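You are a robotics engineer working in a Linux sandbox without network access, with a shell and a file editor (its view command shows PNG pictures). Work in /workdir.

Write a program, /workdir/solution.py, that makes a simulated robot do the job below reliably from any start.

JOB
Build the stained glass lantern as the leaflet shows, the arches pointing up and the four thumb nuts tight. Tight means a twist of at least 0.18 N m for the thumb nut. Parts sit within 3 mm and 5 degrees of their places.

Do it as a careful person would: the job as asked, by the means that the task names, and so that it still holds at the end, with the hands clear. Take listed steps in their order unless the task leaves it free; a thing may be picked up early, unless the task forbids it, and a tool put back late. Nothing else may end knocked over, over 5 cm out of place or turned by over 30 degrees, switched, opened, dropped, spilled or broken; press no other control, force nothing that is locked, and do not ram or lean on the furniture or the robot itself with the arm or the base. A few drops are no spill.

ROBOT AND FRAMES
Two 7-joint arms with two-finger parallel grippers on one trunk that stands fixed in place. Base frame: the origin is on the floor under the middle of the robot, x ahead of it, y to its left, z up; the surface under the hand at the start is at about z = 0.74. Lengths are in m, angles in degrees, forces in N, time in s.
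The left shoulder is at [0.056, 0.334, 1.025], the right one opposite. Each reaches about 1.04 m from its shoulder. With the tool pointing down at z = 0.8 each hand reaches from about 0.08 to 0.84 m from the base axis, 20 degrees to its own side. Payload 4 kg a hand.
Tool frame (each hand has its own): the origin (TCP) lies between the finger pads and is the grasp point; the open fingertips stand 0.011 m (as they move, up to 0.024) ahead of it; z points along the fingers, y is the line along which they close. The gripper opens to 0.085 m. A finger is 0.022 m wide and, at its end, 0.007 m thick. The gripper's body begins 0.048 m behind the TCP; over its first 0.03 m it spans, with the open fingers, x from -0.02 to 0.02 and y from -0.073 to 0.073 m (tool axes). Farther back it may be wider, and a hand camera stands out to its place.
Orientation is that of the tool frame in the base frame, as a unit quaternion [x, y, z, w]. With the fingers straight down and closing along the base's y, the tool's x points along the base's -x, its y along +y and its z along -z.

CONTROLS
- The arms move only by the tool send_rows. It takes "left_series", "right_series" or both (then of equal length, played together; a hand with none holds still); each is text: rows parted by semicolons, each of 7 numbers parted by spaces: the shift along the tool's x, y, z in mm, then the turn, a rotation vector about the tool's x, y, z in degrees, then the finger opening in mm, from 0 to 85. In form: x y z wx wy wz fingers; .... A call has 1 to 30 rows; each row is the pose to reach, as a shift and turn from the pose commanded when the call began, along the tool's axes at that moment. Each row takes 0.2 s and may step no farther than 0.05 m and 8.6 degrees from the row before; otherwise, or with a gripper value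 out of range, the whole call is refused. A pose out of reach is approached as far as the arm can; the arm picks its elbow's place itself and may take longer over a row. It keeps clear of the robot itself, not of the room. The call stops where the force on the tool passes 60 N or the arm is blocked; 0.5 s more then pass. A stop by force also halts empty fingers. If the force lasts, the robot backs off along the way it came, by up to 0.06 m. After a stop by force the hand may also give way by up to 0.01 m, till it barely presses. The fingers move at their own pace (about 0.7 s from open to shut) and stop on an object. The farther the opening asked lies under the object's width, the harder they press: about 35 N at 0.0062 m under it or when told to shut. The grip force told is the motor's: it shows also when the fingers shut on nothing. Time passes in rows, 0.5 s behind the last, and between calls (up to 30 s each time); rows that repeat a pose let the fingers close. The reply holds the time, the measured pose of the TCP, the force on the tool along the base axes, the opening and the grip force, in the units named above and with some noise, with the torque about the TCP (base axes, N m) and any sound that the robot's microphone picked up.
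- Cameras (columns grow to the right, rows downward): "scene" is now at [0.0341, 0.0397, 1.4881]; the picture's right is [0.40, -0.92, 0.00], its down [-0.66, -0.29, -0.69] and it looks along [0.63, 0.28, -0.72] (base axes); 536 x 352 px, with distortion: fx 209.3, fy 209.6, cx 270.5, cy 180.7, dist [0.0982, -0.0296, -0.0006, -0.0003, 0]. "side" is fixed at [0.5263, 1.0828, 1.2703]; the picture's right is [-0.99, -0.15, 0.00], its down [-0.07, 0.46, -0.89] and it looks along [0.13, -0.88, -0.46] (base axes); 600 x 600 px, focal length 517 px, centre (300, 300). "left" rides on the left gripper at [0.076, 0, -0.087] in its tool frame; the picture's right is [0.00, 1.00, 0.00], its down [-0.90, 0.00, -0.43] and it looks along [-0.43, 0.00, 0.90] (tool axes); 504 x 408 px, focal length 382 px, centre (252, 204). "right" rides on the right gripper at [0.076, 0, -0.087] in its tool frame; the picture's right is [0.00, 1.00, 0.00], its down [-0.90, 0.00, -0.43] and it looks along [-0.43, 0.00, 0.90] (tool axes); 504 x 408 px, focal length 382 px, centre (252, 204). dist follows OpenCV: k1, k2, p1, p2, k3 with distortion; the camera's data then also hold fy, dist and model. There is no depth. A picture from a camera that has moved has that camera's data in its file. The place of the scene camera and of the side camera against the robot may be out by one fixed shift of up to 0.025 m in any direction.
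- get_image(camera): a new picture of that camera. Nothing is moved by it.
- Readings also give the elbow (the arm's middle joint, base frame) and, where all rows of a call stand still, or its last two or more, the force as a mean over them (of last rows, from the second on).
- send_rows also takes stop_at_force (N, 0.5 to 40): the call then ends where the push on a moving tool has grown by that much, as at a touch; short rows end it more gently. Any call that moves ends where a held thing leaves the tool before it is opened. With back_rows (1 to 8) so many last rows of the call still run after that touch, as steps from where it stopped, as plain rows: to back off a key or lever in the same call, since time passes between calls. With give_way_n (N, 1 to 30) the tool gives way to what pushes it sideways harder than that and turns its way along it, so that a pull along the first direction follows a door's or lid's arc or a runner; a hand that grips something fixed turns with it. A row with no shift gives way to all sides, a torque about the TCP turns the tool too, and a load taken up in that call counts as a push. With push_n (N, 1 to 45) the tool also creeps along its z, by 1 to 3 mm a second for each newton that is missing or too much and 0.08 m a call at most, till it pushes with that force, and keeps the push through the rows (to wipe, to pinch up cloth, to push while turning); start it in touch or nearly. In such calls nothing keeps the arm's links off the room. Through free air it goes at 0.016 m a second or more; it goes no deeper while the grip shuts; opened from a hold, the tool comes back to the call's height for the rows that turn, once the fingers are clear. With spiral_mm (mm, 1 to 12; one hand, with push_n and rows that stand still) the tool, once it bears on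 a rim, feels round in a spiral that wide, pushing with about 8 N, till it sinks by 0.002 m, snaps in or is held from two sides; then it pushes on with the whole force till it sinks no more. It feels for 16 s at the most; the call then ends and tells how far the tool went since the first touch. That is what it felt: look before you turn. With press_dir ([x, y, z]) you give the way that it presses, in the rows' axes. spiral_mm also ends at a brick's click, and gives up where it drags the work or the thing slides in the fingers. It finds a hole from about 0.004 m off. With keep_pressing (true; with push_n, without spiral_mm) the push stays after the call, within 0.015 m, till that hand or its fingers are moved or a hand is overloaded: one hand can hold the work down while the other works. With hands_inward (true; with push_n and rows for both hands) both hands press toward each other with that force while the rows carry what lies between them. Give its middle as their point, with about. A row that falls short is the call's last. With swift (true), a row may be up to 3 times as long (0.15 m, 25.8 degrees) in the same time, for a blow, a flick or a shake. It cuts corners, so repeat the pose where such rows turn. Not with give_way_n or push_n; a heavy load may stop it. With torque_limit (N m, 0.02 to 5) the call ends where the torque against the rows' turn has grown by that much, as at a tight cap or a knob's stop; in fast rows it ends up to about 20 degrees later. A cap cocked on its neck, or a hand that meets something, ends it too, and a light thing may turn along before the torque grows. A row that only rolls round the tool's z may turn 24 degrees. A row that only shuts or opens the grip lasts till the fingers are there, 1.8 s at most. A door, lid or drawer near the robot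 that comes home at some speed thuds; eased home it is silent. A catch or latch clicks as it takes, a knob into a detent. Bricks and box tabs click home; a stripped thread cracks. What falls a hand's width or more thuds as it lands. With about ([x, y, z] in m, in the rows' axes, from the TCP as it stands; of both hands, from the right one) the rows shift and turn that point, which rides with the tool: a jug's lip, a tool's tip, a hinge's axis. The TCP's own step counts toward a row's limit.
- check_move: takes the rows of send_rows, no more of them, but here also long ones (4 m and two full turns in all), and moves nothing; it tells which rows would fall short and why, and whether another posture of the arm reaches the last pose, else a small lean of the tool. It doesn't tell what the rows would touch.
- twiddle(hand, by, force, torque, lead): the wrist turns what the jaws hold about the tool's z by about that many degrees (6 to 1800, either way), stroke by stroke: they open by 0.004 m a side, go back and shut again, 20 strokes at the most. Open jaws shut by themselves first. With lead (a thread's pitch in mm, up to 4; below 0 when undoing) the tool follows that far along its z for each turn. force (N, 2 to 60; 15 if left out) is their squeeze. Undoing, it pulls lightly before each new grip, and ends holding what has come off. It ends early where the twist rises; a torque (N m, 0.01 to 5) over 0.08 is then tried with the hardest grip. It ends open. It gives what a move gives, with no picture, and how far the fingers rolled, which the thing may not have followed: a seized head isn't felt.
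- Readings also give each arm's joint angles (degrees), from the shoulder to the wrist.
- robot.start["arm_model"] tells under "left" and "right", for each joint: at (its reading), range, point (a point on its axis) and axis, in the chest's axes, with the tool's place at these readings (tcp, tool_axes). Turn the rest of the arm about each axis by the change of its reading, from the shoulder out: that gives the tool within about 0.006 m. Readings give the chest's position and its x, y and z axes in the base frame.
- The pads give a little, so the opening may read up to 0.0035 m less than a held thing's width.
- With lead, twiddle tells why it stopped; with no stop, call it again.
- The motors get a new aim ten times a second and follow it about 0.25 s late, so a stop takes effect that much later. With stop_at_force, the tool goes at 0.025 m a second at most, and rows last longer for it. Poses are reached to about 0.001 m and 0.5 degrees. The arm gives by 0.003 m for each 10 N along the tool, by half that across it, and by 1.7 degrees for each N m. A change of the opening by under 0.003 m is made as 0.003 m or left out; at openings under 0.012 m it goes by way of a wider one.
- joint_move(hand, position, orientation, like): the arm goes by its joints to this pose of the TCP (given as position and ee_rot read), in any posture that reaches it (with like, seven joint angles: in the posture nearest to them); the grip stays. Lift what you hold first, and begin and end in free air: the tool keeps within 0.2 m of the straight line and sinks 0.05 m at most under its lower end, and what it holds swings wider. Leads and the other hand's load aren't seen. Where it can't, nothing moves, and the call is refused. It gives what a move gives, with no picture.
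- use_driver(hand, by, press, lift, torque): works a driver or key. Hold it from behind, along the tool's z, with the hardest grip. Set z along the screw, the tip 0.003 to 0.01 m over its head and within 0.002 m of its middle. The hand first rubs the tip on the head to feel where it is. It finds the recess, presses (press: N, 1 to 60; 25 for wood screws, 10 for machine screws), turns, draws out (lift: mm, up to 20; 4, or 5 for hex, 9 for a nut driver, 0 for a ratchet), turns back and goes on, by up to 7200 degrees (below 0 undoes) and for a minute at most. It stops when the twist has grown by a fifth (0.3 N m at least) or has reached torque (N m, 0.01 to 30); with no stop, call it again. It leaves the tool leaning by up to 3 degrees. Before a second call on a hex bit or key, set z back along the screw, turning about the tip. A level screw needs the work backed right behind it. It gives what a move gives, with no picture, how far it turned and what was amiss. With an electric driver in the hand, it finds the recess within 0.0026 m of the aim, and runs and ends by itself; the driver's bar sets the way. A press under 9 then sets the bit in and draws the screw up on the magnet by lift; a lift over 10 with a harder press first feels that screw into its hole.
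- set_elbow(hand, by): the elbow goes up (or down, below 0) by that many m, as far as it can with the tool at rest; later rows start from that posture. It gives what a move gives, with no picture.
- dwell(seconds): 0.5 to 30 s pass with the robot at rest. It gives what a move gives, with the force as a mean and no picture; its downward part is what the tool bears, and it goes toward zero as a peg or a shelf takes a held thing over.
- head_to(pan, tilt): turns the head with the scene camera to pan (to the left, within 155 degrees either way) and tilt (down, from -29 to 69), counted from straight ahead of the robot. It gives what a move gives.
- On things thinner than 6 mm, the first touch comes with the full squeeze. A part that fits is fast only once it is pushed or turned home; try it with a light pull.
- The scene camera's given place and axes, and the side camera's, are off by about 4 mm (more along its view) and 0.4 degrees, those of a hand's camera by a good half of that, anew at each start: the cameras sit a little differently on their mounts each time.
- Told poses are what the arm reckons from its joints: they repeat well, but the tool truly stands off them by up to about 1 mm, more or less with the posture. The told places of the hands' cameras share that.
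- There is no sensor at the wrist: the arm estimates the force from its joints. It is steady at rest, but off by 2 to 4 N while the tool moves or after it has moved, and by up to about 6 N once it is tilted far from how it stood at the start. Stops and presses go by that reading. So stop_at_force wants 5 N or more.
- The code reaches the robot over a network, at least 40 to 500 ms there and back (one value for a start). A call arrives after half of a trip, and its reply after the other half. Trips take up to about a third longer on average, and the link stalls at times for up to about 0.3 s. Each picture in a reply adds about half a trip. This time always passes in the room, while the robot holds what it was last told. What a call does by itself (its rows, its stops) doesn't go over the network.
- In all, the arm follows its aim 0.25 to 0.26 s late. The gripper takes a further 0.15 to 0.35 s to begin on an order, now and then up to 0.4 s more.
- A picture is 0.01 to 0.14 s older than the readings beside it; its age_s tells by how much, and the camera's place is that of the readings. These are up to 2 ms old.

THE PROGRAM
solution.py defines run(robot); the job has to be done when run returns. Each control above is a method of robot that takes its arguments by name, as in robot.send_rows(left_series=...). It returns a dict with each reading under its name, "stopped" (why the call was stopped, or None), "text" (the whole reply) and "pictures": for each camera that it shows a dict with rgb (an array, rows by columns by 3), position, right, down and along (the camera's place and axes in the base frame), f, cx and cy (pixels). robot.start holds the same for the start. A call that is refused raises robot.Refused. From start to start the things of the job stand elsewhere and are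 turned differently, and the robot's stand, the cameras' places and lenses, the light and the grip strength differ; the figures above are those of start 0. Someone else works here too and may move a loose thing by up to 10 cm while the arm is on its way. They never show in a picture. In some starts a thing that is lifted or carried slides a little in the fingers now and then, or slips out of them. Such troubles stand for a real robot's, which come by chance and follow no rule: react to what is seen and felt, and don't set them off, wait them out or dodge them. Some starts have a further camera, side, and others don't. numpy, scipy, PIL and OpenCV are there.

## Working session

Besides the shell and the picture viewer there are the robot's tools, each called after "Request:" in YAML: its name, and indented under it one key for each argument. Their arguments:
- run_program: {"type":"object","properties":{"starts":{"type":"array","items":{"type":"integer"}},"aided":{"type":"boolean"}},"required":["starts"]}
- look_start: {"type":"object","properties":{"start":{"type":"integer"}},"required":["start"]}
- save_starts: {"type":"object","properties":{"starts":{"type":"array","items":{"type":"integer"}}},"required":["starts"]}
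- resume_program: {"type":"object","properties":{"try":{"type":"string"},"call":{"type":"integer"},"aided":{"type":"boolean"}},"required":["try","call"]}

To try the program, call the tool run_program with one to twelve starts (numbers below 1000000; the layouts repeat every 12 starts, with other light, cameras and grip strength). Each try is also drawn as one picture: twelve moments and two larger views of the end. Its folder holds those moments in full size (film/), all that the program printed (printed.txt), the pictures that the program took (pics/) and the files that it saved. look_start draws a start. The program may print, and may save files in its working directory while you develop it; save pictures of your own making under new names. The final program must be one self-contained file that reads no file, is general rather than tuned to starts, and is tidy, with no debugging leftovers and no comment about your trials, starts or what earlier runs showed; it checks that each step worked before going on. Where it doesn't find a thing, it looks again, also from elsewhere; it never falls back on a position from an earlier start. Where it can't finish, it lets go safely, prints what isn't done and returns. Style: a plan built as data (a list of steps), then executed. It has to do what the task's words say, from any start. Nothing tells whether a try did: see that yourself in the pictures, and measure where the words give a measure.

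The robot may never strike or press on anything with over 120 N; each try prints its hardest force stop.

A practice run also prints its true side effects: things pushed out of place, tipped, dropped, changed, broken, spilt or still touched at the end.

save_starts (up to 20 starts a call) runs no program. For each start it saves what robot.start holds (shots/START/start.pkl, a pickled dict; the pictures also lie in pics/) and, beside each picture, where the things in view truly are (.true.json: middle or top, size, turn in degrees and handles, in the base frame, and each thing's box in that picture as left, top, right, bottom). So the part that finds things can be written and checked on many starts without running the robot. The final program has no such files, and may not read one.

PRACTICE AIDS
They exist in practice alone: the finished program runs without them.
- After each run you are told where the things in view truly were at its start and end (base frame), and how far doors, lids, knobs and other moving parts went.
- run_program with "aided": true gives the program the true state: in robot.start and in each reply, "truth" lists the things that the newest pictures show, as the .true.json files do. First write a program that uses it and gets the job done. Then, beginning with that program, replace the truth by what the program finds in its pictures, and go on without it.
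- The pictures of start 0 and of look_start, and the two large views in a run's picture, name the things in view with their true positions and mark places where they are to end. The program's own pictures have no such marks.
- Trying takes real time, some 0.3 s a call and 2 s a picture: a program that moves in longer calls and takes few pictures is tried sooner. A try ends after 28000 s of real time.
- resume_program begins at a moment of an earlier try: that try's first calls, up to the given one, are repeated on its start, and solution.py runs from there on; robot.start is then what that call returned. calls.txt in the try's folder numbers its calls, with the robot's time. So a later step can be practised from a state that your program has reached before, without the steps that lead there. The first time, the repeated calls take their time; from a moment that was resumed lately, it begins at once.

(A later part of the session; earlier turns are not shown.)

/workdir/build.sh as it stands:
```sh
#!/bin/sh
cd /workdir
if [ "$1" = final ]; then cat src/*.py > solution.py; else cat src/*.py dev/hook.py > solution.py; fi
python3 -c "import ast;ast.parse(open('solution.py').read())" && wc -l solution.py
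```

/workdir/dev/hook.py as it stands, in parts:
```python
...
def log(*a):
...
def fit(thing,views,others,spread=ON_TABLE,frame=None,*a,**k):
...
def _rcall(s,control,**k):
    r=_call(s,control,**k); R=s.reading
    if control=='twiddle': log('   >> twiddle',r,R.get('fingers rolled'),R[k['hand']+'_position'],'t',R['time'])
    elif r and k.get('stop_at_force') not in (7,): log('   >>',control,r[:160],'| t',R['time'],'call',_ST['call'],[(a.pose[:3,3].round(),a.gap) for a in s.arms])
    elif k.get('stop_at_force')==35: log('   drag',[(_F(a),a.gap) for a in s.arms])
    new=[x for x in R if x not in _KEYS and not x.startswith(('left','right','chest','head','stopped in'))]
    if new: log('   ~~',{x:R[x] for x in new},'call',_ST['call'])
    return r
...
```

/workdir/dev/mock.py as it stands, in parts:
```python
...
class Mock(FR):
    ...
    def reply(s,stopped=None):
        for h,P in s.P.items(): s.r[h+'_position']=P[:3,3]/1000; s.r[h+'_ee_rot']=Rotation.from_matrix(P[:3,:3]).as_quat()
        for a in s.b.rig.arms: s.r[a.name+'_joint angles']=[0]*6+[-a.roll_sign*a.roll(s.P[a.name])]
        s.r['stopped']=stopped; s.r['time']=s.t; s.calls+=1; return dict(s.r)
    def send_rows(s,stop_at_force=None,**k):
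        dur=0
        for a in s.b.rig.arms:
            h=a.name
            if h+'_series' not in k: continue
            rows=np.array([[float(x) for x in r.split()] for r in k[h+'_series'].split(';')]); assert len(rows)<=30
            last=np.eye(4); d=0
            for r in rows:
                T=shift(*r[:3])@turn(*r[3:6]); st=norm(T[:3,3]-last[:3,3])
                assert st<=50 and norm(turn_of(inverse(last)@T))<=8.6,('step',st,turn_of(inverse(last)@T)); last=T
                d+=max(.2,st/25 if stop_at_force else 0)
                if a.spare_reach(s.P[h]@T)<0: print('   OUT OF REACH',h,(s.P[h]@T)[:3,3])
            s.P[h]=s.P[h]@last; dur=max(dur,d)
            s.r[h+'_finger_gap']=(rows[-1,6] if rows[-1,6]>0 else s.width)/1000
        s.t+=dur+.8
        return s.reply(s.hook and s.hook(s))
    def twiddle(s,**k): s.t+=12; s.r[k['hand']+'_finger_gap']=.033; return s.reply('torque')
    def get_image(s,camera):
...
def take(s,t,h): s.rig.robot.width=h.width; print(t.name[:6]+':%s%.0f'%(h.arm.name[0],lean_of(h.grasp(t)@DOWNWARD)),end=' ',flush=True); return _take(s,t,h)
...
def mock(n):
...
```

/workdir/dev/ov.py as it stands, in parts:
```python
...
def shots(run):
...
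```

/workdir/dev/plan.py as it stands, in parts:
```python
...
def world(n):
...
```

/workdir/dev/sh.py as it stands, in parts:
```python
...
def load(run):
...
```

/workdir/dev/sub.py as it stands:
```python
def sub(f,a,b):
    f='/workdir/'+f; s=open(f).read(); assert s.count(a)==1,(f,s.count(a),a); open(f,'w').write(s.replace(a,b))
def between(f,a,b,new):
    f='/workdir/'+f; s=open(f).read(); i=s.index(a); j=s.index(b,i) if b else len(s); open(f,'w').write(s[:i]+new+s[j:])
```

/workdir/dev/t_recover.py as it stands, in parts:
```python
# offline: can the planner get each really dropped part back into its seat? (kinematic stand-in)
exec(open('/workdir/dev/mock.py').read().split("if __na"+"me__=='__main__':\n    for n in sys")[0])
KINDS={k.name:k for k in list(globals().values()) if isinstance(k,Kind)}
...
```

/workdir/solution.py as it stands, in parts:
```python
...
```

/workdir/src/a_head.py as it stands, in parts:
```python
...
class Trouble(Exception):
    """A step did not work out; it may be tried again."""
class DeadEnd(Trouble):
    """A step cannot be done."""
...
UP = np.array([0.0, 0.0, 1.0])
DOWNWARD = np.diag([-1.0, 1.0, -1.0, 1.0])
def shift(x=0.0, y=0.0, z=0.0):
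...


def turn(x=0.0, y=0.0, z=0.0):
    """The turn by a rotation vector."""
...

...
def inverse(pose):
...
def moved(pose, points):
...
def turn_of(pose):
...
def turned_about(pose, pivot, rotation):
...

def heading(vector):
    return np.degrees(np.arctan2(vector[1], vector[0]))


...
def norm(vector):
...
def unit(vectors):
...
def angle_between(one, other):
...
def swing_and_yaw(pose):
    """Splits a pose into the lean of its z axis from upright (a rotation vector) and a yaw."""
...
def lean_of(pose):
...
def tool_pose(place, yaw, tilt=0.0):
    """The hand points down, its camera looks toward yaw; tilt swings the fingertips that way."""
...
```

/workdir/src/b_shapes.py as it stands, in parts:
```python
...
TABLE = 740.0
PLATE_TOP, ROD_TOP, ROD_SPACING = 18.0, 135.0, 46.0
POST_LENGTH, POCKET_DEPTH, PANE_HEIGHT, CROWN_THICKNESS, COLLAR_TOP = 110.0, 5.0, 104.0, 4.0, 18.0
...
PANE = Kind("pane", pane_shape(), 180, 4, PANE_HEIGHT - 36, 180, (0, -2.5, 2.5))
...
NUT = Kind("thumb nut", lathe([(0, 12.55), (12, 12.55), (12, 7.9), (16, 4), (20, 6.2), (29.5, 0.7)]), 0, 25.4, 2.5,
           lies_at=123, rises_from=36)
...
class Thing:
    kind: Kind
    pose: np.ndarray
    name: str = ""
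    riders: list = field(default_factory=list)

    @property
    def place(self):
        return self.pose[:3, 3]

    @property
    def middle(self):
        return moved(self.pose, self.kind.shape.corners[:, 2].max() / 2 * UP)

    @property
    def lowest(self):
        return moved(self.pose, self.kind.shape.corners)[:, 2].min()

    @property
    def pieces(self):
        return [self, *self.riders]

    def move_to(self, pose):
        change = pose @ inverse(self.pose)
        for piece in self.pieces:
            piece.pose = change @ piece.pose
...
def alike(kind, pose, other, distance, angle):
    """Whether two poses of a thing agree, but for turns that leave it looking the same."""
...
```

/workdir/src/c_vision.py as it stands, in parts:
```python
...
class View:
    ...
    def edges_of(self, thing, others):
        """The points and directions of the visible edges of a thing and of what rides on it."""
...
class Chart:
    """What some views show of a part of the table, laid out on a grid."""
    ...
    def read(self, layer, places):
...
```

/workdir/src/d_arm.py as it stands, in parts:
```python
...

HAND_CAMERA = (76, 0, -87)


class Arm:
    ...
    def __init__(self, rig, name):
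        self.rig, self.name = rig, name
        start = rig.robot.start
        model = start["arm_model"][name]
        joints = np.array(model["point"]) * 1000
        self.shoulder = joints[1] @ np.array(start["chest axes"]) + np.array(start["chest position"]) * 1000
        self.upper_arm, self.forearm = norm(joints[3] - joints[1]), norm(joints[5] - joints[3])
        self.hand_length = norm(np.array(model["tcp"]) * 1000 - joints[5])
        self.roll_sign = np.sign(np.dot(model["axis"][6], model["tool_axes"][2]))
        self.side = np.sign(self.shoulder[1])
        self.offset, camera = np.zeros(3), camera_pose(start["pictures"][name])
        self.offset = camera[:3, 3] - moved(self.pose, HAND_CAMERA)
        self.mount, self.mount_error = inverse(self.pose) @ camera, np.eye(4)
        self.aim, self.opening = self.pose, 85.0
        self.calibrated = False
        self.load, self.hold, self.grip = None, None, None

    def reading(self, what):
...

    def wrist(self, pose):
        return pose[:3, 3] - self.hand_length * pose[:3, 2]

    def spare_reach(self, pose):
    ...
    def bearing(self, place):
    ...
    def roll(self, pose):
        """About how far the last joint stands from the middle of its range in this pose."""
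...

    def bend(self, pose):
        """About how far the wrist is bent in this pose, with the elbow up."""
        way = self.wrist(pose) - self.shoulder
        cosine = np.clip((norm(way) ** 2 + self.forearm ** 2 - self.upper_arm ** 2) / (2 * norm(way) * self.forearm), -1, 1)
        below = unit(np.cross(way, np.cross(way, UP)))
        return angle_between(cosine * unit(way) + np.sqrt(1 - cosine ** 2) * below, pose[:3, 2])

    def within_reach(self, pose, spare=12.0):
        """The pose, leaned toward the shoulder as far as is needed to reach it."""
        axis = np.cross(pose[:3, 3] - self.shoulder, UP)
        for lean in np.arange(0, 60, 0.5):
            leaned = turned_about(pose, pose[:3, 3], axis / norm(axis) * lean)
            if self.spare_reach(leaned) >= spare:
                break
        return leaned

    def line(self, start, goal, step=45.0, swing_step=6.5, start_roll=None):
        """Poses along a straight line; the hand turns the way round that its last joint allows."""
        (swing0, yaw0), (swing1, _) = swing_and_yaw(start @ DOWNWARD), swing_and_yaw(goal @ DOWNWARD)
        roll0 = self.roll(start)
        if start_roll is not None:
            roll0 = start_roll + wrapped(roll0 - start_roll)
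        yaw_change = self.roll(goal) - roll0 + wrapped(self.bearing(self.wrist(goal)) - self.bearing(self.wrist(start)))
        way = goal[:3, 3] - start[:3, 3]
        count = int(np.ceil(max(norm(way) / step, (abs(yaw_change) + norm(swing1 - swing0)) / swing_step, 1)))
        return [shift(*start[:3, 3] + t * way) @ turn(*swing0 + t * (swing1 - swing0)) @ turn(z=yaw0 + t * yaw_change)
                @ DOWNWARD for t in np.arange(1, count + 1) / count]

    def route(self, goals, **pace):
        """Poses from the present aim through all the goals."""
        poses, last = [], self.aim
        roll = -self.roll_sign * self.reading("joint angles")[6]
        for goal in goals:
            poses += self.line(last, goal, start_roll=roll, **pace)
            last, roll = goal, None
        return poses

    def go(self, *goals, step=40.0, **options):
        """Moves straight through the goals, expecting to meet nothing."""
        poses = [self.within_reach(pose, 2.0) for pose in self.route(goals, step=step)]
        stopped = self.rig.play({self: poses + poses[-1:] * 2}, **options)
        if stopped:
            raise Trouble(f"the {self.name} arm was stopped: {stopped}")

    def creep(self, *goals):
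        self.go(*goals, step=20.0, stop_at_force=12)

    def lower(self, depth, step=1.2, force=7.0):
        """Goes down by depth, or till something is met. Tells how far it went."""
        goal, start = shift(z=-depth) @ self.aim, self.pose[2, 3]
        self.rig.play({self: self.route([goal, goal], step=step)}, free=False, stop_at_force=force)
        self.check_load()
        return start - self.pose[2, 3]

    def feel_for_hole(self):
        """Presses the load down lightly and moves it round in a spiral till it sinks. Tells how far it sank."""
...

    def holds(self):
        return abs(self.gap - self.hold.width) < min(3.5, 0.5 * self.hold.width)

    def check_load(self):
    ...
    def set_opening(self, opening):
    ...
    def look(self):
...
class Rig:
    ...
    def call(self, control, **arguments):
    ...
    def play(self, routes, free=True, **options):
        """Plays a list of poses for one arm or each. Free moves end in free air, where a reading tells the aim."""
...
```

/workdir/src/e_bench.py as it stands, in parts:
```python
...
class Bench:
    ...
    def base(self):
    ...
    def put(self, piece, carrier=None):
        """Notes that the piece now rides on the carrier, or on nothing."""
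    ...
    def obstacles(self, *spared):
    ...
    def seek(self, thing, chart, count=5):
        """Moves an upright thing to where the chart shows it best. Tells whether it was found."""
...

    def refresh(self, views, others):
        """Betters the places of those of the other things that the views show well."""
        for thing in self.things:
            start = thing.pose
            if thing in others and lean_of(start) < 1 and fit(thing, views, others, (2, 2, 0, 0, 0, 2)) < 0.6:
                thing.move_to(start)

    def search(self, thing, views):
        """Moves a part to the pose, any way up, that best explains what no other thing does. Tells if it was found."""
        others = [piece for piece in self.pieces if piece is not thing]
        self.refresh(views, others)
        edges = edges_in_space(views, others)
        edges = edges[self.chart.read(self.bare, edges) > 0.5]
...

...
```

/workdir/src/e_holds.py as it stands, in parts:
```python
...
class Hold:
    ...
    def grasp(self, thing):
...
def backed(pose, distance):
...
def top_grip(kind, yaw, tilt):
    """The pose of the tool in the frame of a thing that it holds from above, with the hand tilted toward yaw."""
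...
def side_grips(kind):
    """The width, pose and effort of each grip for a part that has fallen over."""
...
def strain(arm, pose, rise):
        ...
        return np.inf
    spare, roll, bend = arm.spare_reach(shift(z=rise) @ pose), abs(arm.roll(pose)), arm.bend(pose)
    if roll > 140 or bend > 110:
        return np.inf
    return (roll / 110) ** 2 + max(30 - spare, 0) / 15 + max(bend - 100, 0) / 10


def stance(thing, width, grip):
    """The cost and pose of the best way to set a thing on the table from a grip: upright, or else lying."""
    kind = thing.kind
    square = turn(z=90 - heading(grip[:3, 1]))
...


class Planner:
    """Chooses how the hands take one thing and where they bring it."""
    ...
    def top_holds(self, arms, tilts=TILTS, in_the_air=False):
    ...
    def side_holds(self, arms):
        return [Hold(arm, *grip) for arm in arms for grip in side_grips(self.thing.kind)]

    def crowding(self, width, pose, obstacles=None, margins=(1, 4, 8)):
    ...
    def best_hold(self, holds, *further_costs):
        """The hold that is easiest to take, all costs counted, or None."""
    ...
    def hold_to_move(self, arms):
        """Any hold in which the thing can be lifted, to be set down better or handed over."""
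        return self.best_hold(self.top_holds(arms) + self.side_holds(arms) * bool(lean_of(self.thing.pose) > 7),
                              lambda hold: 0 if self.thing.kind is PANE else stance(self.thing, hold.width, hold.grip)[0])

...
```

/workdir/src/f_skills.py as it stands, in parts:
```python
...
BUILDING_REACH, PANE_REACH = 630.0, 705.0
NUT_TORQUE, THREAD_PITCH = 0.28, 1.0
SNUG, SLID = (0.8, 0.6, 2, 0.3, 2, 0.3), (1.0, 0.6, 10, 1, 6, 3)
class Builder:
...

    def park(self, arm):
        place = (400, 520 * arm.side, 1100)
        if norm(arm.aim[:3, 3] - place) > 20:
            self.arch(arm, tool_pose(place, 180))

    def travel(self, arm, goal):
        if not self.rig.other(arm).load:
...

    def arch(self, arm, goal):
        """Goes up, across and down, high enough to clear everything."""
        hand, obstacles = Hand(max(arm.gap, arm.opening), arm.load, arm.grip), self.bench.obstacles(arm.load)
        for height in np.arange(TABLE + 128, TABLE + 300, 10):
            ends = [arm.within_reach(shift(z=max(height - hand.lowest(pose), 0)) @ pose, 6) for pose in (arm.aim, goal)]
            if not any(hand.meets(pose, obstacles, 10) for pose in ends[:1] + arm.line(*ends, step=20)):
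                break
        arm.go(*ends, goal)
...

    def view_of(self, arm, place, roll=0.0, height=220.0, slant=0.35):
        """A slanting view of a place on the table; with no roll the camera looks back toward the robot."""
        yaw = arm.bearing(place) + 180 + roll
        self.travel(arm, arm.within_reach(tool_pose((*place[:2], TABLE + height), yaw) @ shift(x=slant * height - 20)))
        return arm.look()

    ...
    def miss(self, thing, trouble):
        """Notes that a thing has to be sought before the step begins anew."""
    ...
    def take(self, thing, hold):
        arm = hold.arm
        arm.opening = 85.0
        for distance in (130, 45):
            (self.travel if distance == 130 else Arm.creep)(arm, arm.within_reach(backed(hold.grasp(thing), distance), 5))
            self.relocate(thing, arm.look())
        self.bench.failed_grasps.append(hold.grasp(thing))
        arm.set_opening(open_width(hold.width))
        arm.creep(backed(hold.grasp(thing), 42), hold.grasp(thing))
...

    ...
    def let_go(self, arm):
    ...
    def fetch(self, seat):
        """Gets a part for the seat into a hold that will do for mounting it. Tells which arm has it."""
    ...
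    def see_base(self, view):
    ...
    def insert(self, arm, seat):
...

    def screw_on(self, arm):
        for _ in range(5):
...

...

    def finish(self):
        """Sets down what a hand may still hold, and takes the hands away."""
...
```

```bash
cd /workdir && rm -rf src_016 && cp -r src src_016 && cat > /tmp/e1.py <<'E'
exec(open('/workdir/dev/sub.py').read())
D='src/d_arm.py'; F='src/f_skills.py'; H='src/e_holds.py'; B='src/e_bench.py'
sub(D,'''HAND_CAMERA = (76, 0, -87)
''','''HAND_CAMERA = (76, 0, -87)
EASY_POSTURE = [0, 15, 0, 90, 0, 80, 0]
''')
sub(D,'''    def wrist(self, pose):
''','''    @property
    def joint_roll(self):
        return -self.roll_sign * self.reading("joint angles")[6]

    @property
    def twisted(self):
        """Whether the wrist is about to flip over, or has done so."""
        angles = self.reading("joint angles")
        return abs(angles[4]) > 100 or angles[5] < 5

    def wrist(self, pose):
''')
between(D,'    def bend(self, pose):','    def line(self','''    def bend(self, pose):
        """About how far the wrist is bent in this pose, with the elbow up; below 0 if it is bent upward."""
        way = self.wrist(pose) - self.shoulder
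        length, sideways = norm(way), unit(np.cross(UP, way))
        cosine = (length ** 2 + self.forearm ** 2 - self.upper_arm ** 2) / (2 * length * self.forearm)
        forearm = moved(turn(*sideways * np.degrees(np.arccos(np.clip(cosine, -1, 1)))), way)
        return np.copysign(angle_between(forearm, pose[:3, 2]), np.cross(forearm, pose[:3, 2]) @ sideways)

    def within_reach(self, pose, spare=12.0, pivot=None):
        """The pose, leaned toward the shoulder about the pivot or the TCP as far as is needed to reach it."""
        pivot = pose[:3, 3] if pivot is None else pivot
        axis = unit(np.cross(pivot - self.shoulder, UP))
        for lean in np.arange(0, 60, 0.5):
            leaned = turned_about(pose, pivot, axis * lean)
            if self.spare_reach(leaned) >= spare:
                break
        return leaned

''')
between(D,'        poses, last = [], self.aim','        for goal in goals:','''        poses, last, roll = [], self.aim, self.joint_roll
''')
between(D,'        poses = [self.within_reach(pose, 2.0) for pose in self.route(goals, step=step)]','        stopped = self.rig.play({self: poses + poses[-1:] * 2}','''        poses = [self.aim]
        for pose in self.route(goals, step=step):
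            poses += steps_between(poses[-1], self.within_reach(pose, 2.0), 8.0)
''')
sub(D,'self.rig.play({self: poses + poses[-1:] * 2}','self.rig.play({self: poses[1:] + poses[-1:] * 2}')
sub(D,'''        self.go(*goals, step=20.0, stop_at_force=12)
''','''        self.go(*goals, step=20.0, stop_at_force=12)
        if norm(self.pose[:3, 3] - goals[-1][:3, 3]) > 4:
            raise Trouble(f"the {self.name} arm falls short")

    def unwind(self, goal):
        """Goes to the goal by the joints, into an easy posture."""
        self.rig.call("joint_move", hand=self.name, position=list((goal[:3, 3] - self.offset) / 1000),
                      orientation=list(Rotation.from_matrix(goal[:3, :3]).as_quat()), like=EASY_POSTURE)
        self.aim = self.pose
''')
sub(D,'''    def holds(self):
''','''    def stroke(self, axis, angle, step, torque):
        """Shuts the fingers and turns clockwise round an upright axis. Tells whether the twist rose by torque."""
        self.opening = 0.0
        poses = [turned_about(shift(z=-THREAD_PITCH * turned / 360) @ self.aim, axis, -turned * UP)
                 for turned in np.arange(0, min(angle, self.joint_roll + STROKE_END), step)]
        stopped = self.rig.play({self: [self.aim, *poses[1:]]}, free=False, torque_limit=torque)
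        self.check_load()
        if stopped and "torque" not in stopped:
            raise Trouble(f"the {self.name} arm was stopped: {stopped}")
        return bool(stopped)

    def roll_back(self, place):
        """Opens the fingers a little and rolls the hand back for a new stroke, ending upright at the place."""
        self.opening = self.hold.width + 9
        angles = np.linspace(0, self.joint_roll - STROKE_END, int(abs(self.joint_roll - STROKE_END) / 22) + 2)
        poses = [self.aim @ turn(z=angle) for angle in angles]
        self.rig.play({self: poses + [tool_pose(place, swing_and_yaw(poses[-1] @ DOWNWARD)[1])] * 2})

    def holds(self):
''')
sub(D,'''EASY_POSTURE = [0, 15, 0, 90, 0, 80, 0]
''','''EASY_POSTURE = [0, 15, 0, 90, 0, 80, 0]
STROKE_END = 105.0
''')
sub('src/a_head.py','''def heading(vector):''','''def steps_between(start, goal, largest_turn):
    change = inverse(start) @ goal
    count = int(norm(turn_of(change)) / largest_turn) + 1
    return [start @ shift(*t * change[:3, 3]) @ turn(*t * turn_of(change)) for t in np.arange(1, count + 1) / count]


def heading(vector):''')
sub('src/b_shapes.py','PLATE_TOP, ROD_TOP, ROD_SPACING = 18.0, 135.0, 46.0','PLATE_TOP, ROD_TOP, ROD_SPACING, THREAD_PITCH = 18.0, 135.0, 46.0, 1.0')
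sub(F,'NUT_TORQUE, THREAD_PITCH = 0.28, 1.0','SEATED_TORQUE, TIGHT_TORQUE = 0.2, 0.35')
between(F,'    def park(self, arm):','    def travel(self','''    def park(self, arm):
        if norm(arm.aim[:3, 3] - arm.parking[:3, 3]) > 20:
            self.arch(arm, arm.parking)

''')
sub(D,'''        self.offset, camera = np.zeros(3)''','''        self.parking = tool_pose((400, 520 * self.side, 1100), 180)
        self.offset, camera = np.zeros(3)''')
sub(F,'''self.bench.obstacles(arm.load)
        for height in''','''self.bench.obstacles(arm.load)
        if arm.twisted:
            arm.go(shift(z=max(obstacles[:, 2].max() + 120 - hand.lowest(arm.aim), 0)) @ arm.aim)
            arm.unwind(arm.parking)
        for height in''')
sub(F,'''        yaw = arm.bearing(place) + 180 + roll
        self.travel(arm, arm.within_reach(tool_pose((*place[:2], TABLE + height), yaw) @ shift(x=slant * height - 20)))
''','''        spot = np.append(place[:2], TABLE)
        pose = tool_pose(spot + height * UP, arm.bearing(spot) + 180 + roll) @ shift(x=slant * height - 20)
        self.travel(arm, arm.within_reach(pose, pivot=spot))
''')
sub(F,'''        arm.opening = 85.0
        for distance in (130, 45):''','''        arm.opening = 85.0
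        self.bench.failed_grasps.append(hold.grasp(thing))
        for distance in (130, 45):''')
sub(F,'''        self.bench.failed_grasps.append(hold.grasp(thing))
        arm.set_opening(open_width''','''        arm.set_opening(open_width''')
between(F,'    def screw_on(self, arm):','    def finish(self','''    def screw_on(self, arm, nut):
        """Turns a nut down stroke by stroke, till it has resisted four times running."""
        axis = np.append(moved(arm.aim, 15 * UP)[:2], (nut.pose @ top_grip(NUT, 0, 0))[2, 3] + 1)
        resisted = 0
        for _ in range(25):
            if arm.stroke(axis, 240, 8.4, SEATED_TORQUE):
                arm.roll_back(axis)
                resisted += 1 + arm.stroke(axis, 50, 2.0, TIGHT_TORQUE)
            else:
                resisted = 0
            if resisted >= 4:
                self.tightened.append(nut)
                return
            arm.roll_back(axis)
        raise Trouble("a thumb nut does not get tight")

    def inspect(self, arm, thing, pose):
        """Checks in a picture that the part sits in its seat, below which it cannot have sunk."""
        view = arm.look()
        self.see_base(view)
        support = fit(thing, [view], self.bench.pieces, (0.8, 0.8, 3, 1, 1, 2), widths=(8, 5, 3, 2, 1.5))
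        goal = self.base.pose @ pose
        seen = shift(z=np.clip(goal[2, 3] - thing.place[2], 0, 4)) @ thing.pose
        if support < (0.65 if thing.kind is PANE else 0.5) or not alike(thing.kind, seen, goal, 2.3, 3):
            self.miss(thing, f"the {thing.name} is not seen in its seat")
        thing.move_to(goal)

    def mount(self, seat):
        """Puts a part into its seat, unless one has found its way there; a nut is then made tight."""
        goal = self.base.pose @ seat.pose
        thing = next((rider for rider in self.base.riders
                      if rider.name == seat.part and norm(rider.place - goal[:3, 3]) < 10), None)
        if not thing:
            arm = self.fetch(seat)
            thing = arm.load
            self.insert(arm, seat)
        elif thing.kind is NUT and not (thing in self.tightened and alike(NUT, thing.pose, goal, 2.5, 3)):
            planner = Planner(self.bench, thing)
            hold = planner.best_hold(planner.top_holds(self.rig.arms, (0,)))
            if not hold:
                raise DeadEnd("no hand can get at a loose thumb nut")
            self.take(thing, hold)
            arm = hold.arm
        else:
            return
        self.bench.put(thing, self.base)
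        thing.move_to(self.base.pose @ seat.pose)
        try:
            if thing.kind is NUT:
                self.screw_on(arm, thing)
        finally:
            self.let_go(arm)
        self.inspect(arm, thing, seat.pose)

''')
between(H,'    spare, roll, bend = arm.spare_reach','def stance(','''    spare, roll, bend = arm.spare_reach(shift(z=rise) @ pose), abs(arm.roll(pose)), arm.bend(pose)
    across = -arm.side * arm.bearing(arm.wrist(backed(pose, 60)))
    if roll > 140 or abs(bend) > 110 or across > 68:
        return np.inf
    return ((roll / 110) ** 2 + max(30 - spare, 0) / 15 + max(bend - 100, 0) / 10 + np.clip(20 - bend, 0, 45) / 15
            + max(across - 48, 0) / 10)


''')
sub(H,'self.top_holds(arms) + self.side_holds(arms) * bool(lean_of(self.thing.pose) > 7),','self.top_holds(arms) + self.side_holds(arms),')
between(B,'    def refresh(self','    def search(self','''    def refresh(self, views, others):
        """Betters the places of those of the other things that the views show well."""
        for thing in self.things:
            start = thing.pose
            if thing in others and lean_of(start) < 1 and fit(thing, views, others, (2, 2, 0, 0, 0, 2)) < 0.6:
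                thing.move_to(start)
                if thing is self.base and all(len(view.edges_of(thing, others)) > 200 for view in views):
                    self.seek(thing, Chart(views, thing.place[:2] - 150, thing.place[:2] + 150))

''')
E
python3 /tmp/e1.py && sed -i 's/def send_rows(s,stop_at_force=None,\*\*k):/def send_rows(s,stop_at_force=None,torque_limit=None,**k):/' dev/mock.py && python3 - <<'E'
exec(open('/workdir/dev/sub.py').read())
sub('dev/mock.py',"assert st<=50 and norm(turn_of(inverse(last)@T))<=8.6,","tv=turn_of(inverse(last)@T); assert st<=50 and (norm(tv)<=8.6 or norm(tv)<=24 and st<.01 and norm(tv[:2])<.01),")
sub('dev/mock.py',"        return s.reply(s.hook and s.hook(s))","        if torque_limit: s.strokes=getattr(s,'strokes',0)+1; return s.reply('torque' if s.strokes%14 in(11,12,13,0) else None)\n        return s.reply(s.hook and s.hook(s))")
sub('dev/mock.py',"s.r[a.name+'_joint angles']=[0]*6+[","s.r[a.name+'_joint angles']=[0]*5+[a.bend(s.P[a.name]),")
sub('dev/mock.py',"    def twiddle(s,**k): s.t+=12; s.r[k['hand']+'_finger_gap']=.033; return s.reply('torque')","    def joint_move(s,hand,position,orientation,like):\n        print('[unwind]',end=' '); s.P[hand]=shift(*np.array(position)*1000); s.P[hand][:3,:3]=Rotation.from_quat(orientation).as_matrix(); s.t+=11; return s.reply()")
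sub('dev/hook.py',"    if control=='twiddle': log('   >> twiddle',r,R.get('fingers rolled'),R[k['hand']+'_position'],'t',R['time'])",
"""    if control=='joint_move': log('   >> joint_move',r,R[k['hand']+'_joint angles'],'t',R['time'])
    elif 'torque_limit' in k:
        h=[x for x in k if 'series' in x][0][:-7]; log('   >> stroke',k['torque_limit'],'rows',k[h+'_series'].count(';')+1,(r or '')[:18],'Tz',R[h+'_wrist_torque'][2],'F',R[h+'_force'],'j7',R[h+'_joint angles'][6],'gap',R[h+'_finger_gap'],'grip',R[h+'_gripper_force'],R[h+'_position'],'t',R['time'])""")
E
cat dev/plan.py | head -30; export OMP_NUM_THREADS=1; ./build.sh; (python3 dev/mock.py 0 1 2 3 4 5 > /tmp/m1.txt 2>&1 & python3 dev/mock.py 6 7 8 9 10 11 > /tmp/m2.txt 2>&1; wait); cat /tmp/m1.txt /tmp/m2.txt
```

```text
# offline: worlds of the 12 layouts
exec(open('/workdir/dev/lib.py').read())
class FR:
    class Refused(Exception): pass
    def __init__(s,n): s.start=pickle.load(open(f'/workdir/shots/{n}/start.pkl','rb'))
def world(n):
    b=Builder(FR(n),SEATS)
    try:
        th,bare=pickle.load(open(f'/tmp/W{n}.pkl','rb')); K={k.name:k for k,_ in KIT}
        for k,p in th: t=new_thing(K[k]); t.move_to(p); b.bench.things.append(t)
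        b.bench.chart=Chart([],*TABLE_AREA); b.bench.bare=bare
    except FileNotFoundError:
        S=pickle.load(open(f'/workdir/runs/009_start{n}/shots.pkl','rb'))
        b.bench.take_stock(views_of(S))
        pickle.dump(([(t.kind.name,t.pose) for t in b.bench.things],b.bench.bare),open(f'/tmp/W{n}.pkl','wb'))
    T=truth(n)
    for p in b.bench.all_of(PANE): p.name=min([t for t in T if 'pane' in t['name']],key=lambda t:norm(np.array(t['centre'][:2])*1000-p.place[:2]))['name']
    tb=[t for t in T if 'base' in t['name']][0]; b.base.pose=placed(*b.base.place,tb['yaw'])
    for a in b.rig.arms: a.calibrated=True
    return b
if __name__=='__main__':
    for n in range(12): b=world(n); print(n,b.base.place,[p.name for p in b.bench.all_of(PANE)],flush=True)
2068 solution.py
0 candle:l20 [set_down] candle:l0 post:l0 post:l0 post:l0 post:l0 [draw] red pa:l0 green :l3 yellow:l0 red pa:l0 blue p:l0 crown :l0 thumb :l0 thumb :l0 thumb :l10 [set_down] thumb :l0 thumb :l10 [set_down] thumb :l0 roof:l0 | undone 0 t 1302 calls 403 cpu 5
1 candle:l45 [set_down] candle:l0 post:l0 post:l0 post:l0 post:l10 green :l0 yellow:l0 red pa:l0 blue p:l0 crown :l0 thumb :l0 thumb :r0 thumb :r20 [set_down] thumb :l0 thumb :r0 [set_down] thumb :l0 roof:r0 | undone 0 t 1302 calls 396 cpu 5
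2 candle:l20 [set_down] candle:l0 post:l0 post:l0 post:l0 post:l0 green :l0 yellow:l0 red pa:l0 blue p:l0 crown :l0 thumb :l0 thumb :l0 thumb :l10 [set_down] thumb :l0 thumb :l40 [set_down] thumb :l0 roof:l10 | undone 0 t 1266 calls 387 cpu 5
3 candle:r45 [set_down] candle:l0 post:l0 post:l0 post:l0 post:l0 green :l0 yellow:l0 red pa:l0 blue p:l0 crown :l0 thumb :r20 [set_down] thumb :l0 thumb :r0 thumb :r0 thumb :r0 [set_down] thumb :l0 roof:l20 | undone 0 t 1301 calls 396 cpu 5
4 candle:l0 post:l0 post:l10 post:l10 post:l20 green :l0 yellow:l0 red pa:l0 blue p:l0 crown :l10 thumb :l0 thumb :r0 thumb :r0 thumb :r0 roof:r20 | undone 0 t 1177 calls 355 cpu 3
5 [draw] base:l0 candle:l0 post:l0 post:l10 post:l10 post:l20 green :l2 yellow:l0 red pa:l0 blue p:l0 crown :l10 thumb :l0 thumb :l0 thumb :l0 thumb :l0 roof:l40 | undone 0 t 1216 calls 364 cpu 3
6 [draw] base:l0 candle:l30 [set_down] candle:l0 post:l0 post:l10 post:l10 post:l20 green :l0 yellow:l0 red pa:l0 blue p:l0 crown :l20 thumb :l0 thumb :r0 thumb :r10 [set_down] thumb :r0 thumb :r50 [set_down] thumb :l0 roof:r30 | undone 0 t 1329 calls 406 cpu 5
7 [draw] base:l0 candle:r20 [set_down] candle:l0 post:l0 post:l0 post:l10 post:l10 green :l0 yellow:l0 red pa:l0 blue p:l0 crown :l0 thumb :l0 thumb :l0 thumb :l0 thumb :l20 [set_down] thumb :l0 roof:l20 | undone 0 t 1262 calls 388 cpu 4
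8 [draw] base:r0 candle:r0 post:r10 post:r0 post:r0 post:r0 green :l10 yellow:l0 red pa:l0 blue p:l0 crown :l0 thumb :r0 thumb :r0 thumb :r20 [set_down] thumb :l0 thumb :r30 [set_down] thumb :r0 roof:r0 | undone 0 t 1311 calls 396 cpu 4
9 candle:r0 post:l0 post:r0 post:r10 post:l0 green :l2 yellow:l0 red pa:l0 blue p:l0 crown :l0 thumb :r0 thumb :r0 thumb :r0 thumb :r20 [set_down] thumb :l0 roof:r0 | undone 0 t 1240 calls 371 cpu 4
10 candle:r0 post:l0 post:l0 post:l0 post:r0 green :l0 yellow:l0 red pa:l0 blue p:l0 crown :l0 thumb :l0 thumb :r0 thumb :r0 thumb :r30 [set_down] thumb :r0 roof:r30 | undone 0 t 1228 calls 370 cpu 4
11 candle:l0 post:l0 post:l0 post:l10 post:l10 green :l0 yellow:l0 red pa:l0 blue p:l0 crown :l0 thumb :l0 thumb :r0 thumb :r0 [set_down] thumb :l0 thumb :r40 [set_down] thumb :l0 roof:l20 | undone 0 t 1260 calls 382 cpu 4
```

```bash
cd /workdir && python3 - <<'E'
exec(open('/workdir/dev/sub.py').read())
H='src/e_holds.py'
sub(H,'''        return [Hold(arm, *grip) for arm in arms for grip in side_grips(self.thing.kind)]
''','''        upright = lean_of(self.thing.pose) < 7
        return [Hold(arm, width, grip, effort + 6 * upright)
                for arm in arms for width, grip, effort in side_grips(self.thing.kind)]
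''')
E
./build.sh; export OMP_NUM_THREADS=1; cat > /tmp/t1.py <<'E'
exec(open('/workdir/dev/plan.py').read().split("if __name__")[0])
b=world(8); A={a.name:a for a in b.rig.arms}
def pose(r,h):
    P=shift(*np.array(r[h+'_position'])*1000); P[:3,:3]=Rotation.from_quat(r[h+'_ee_rot']).as_matrix(); return P
for run,idx in (('016_start68',[47,57,58,59,70,71,72]),('016_start61',[12,14,20,21,22])):
    S=pickle.load(open(f'/workdir/runs/{run}/shots.pkl','rb'))
    for i in idx:
        s=S[i]; a=A[s['h']]; P=pose(s['r'],s['h']); print(i,'bend %.0f across %.0f'%(a.bend(P),-a.side*a.bearing(a.wrist(P))),s['r'][s['h']+'_joint angles'],a.wrist(P).round())
print(a.upper_arm,a.forearm,a.hand_length)
E
python3 /tmp/t1.py; sed -n 1,40p dev/t_recover.py
```

```text
2070 solution.py
47 bend 97 across 45 [38.9, 55.5, -25.5, 30.4, 20.8, 96.6, 20.4] [ 521.  131. 1303.]
57 bend 75 across 53 [28.7, 49.7, -57.1, 64.7, 40.3, 84.0, 100.1] [ 400.  123. 1274.]
58 bend 88 across 82 [71.3, 62.6, -27.9, 55.2, 61.0, 96.8, 48.6] [ 149.  310. 1103.]
59 bend 87 across 82 [71.1, 62.7, -27.9, 55.5, 61.0, 96.5, 48.5] [ 151.  310. 1101.]
70 bend 79 across 77 [68.6, 60.3, -18.8, 63.1, 57.3, 86.2, 48.8] [ 201.  278. 1076.]
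71 bend 70 across 72 [63.5, 63.5, -16.6, 68.6, 60.6, 77.1, 45.9] [ 253.  247. 1016.]
72 bend -43 across 36 [3.4, 51.3, -45.3, 137.7, 156.4, 48.4, -133.1] [ 285. -169. 1033.]
12 bend 69 across 30 [-2.9, 47.0, -65.3, 78.5, 42.3, 80.6, 93.7] [ 506.   78. 1269.]
14 bend 80 across 25 [10.8, 48.5, -34.1, 55.0, 24.9, 82.8, -13.4] [ 609.   79. 1269.]
20 bend 23 across 24 [11.9, 58.0, -26.2, 62.7, 36.1, 25.2, -16.5] [ 631.   84. 1116.]
21 bend 26 across 24 [15.4, 70.6, -27.0, 46.2, 35.5, 28.4, -11.8] [ 677.   54. 1051.]
22 bend -35 across 42 [54.6, 38.6, 18.7, 138.8, 19.8, -38.6, -19.2] [ 272.  147. 1044.]
420.7915160741718 314.41361293684474 309.50008077543373
# offline: can the planner get each really dropped part back into its seat? (kinematic stand-in)
exec(open('/workdir/dev/mock.py').read().split("if __na"+"me__=='__main__':\n    for n in sys")[0])
KINDS={k.name:k for k in list(globals().values()) if isinstance(k,Kind)}
for n in map(int,sys.argv[1:]):
    d0=f'/workdir/runs/015_start{n}'; S=pickle.load(open(d0+'/shots.pkl','rb')); D=pickle.load(open(d0+'/drops.pkl','rb')); F=pickle.load(open(f'/tmp/F{n}.pkl','rb'))
    for k,d in enumerate(D):
        if not F[k][0]: continue
        b,m=mocked(n); P=b.bench
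        seen=S[d['views'][-1]]['things']
        P.all_of(RACK)[0].move_to([p for kk,_,p,_ in seen if kk==RACK.name][0])
        i=next(i for i,s in enumerate(SEATS) if s.part==d['name'])
        for s in SEATS[:i]:
            t=next(p for p in P.pieces if p.name==s.part and p not in P.base.riders); P.put(t,P.base); t.move_to(P.base.pose@s.pose)
        t=min([p for p in P.pieces if p.name==d['name']],key=lambda p:norm(p.middle-Thing(p.kind,F[k][1]).middle)); P.put(t); t.pose=F[k][1]
        for p in [p for p in P.pieces if p.name==d['name'] and p is not t and p.kind is NUT]: p.name='x'
        for p in P.all_of(POST):
            if p is not t and p not in P.base.riders: p.name='x'
        clash=inside(t.points(),[pl for o in P.pieces if o is not t for pl in o.solids()],-3).any()
        print(n,k,d['name'],'lean %.0f low %.0f'%(lean_of(t.pose),t.lowest-TABLE),'CLASH' if clash else '',end=' -> '); t0=time.time()
        try: b.mount(SEATS[i]); print('OK',end='')
        except Trouble as e: print('FAIL',e,end='')
        print(' cpu %.0f'%(time.time()-t0),flush=True)
```

```bash
cd /workdir && sed -i 's/or across > 68:/or across > 72:/' src/e_holds.py && ./build.sh && export OMP_NUM_THREADS=1 && python3 dev/mock.py 1 3
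```

```text
2070 solution.py
1 candle:l40 [set_down] candle:l0 post:l0 post:l0 post:l0 post:l10 green :l0 yellow:l0 red pa:l0 blue p:l0 crown :l0 thumb :l0 thumb :r0 thumb :r20 [set_down] thumb :l0 thumb :r0 [set_down] thumb :l0 roof:r0 | undone 0 t 1297 calls 395 cpu 6
3 candle:r40 [set_down] candle:l0 post:l0 post:l0 post:l0 post:l0 green :l0 yellow:l0 red pa:l0 blue p:l0 crown :l0 thumb :l20 [set_down] thumb :l0 thumb :r0 thumb :r0 thumb :r0 [set_down] thumb :l0 roof:l20 | undone 0 t 1291 calls 393 cpu 5
```

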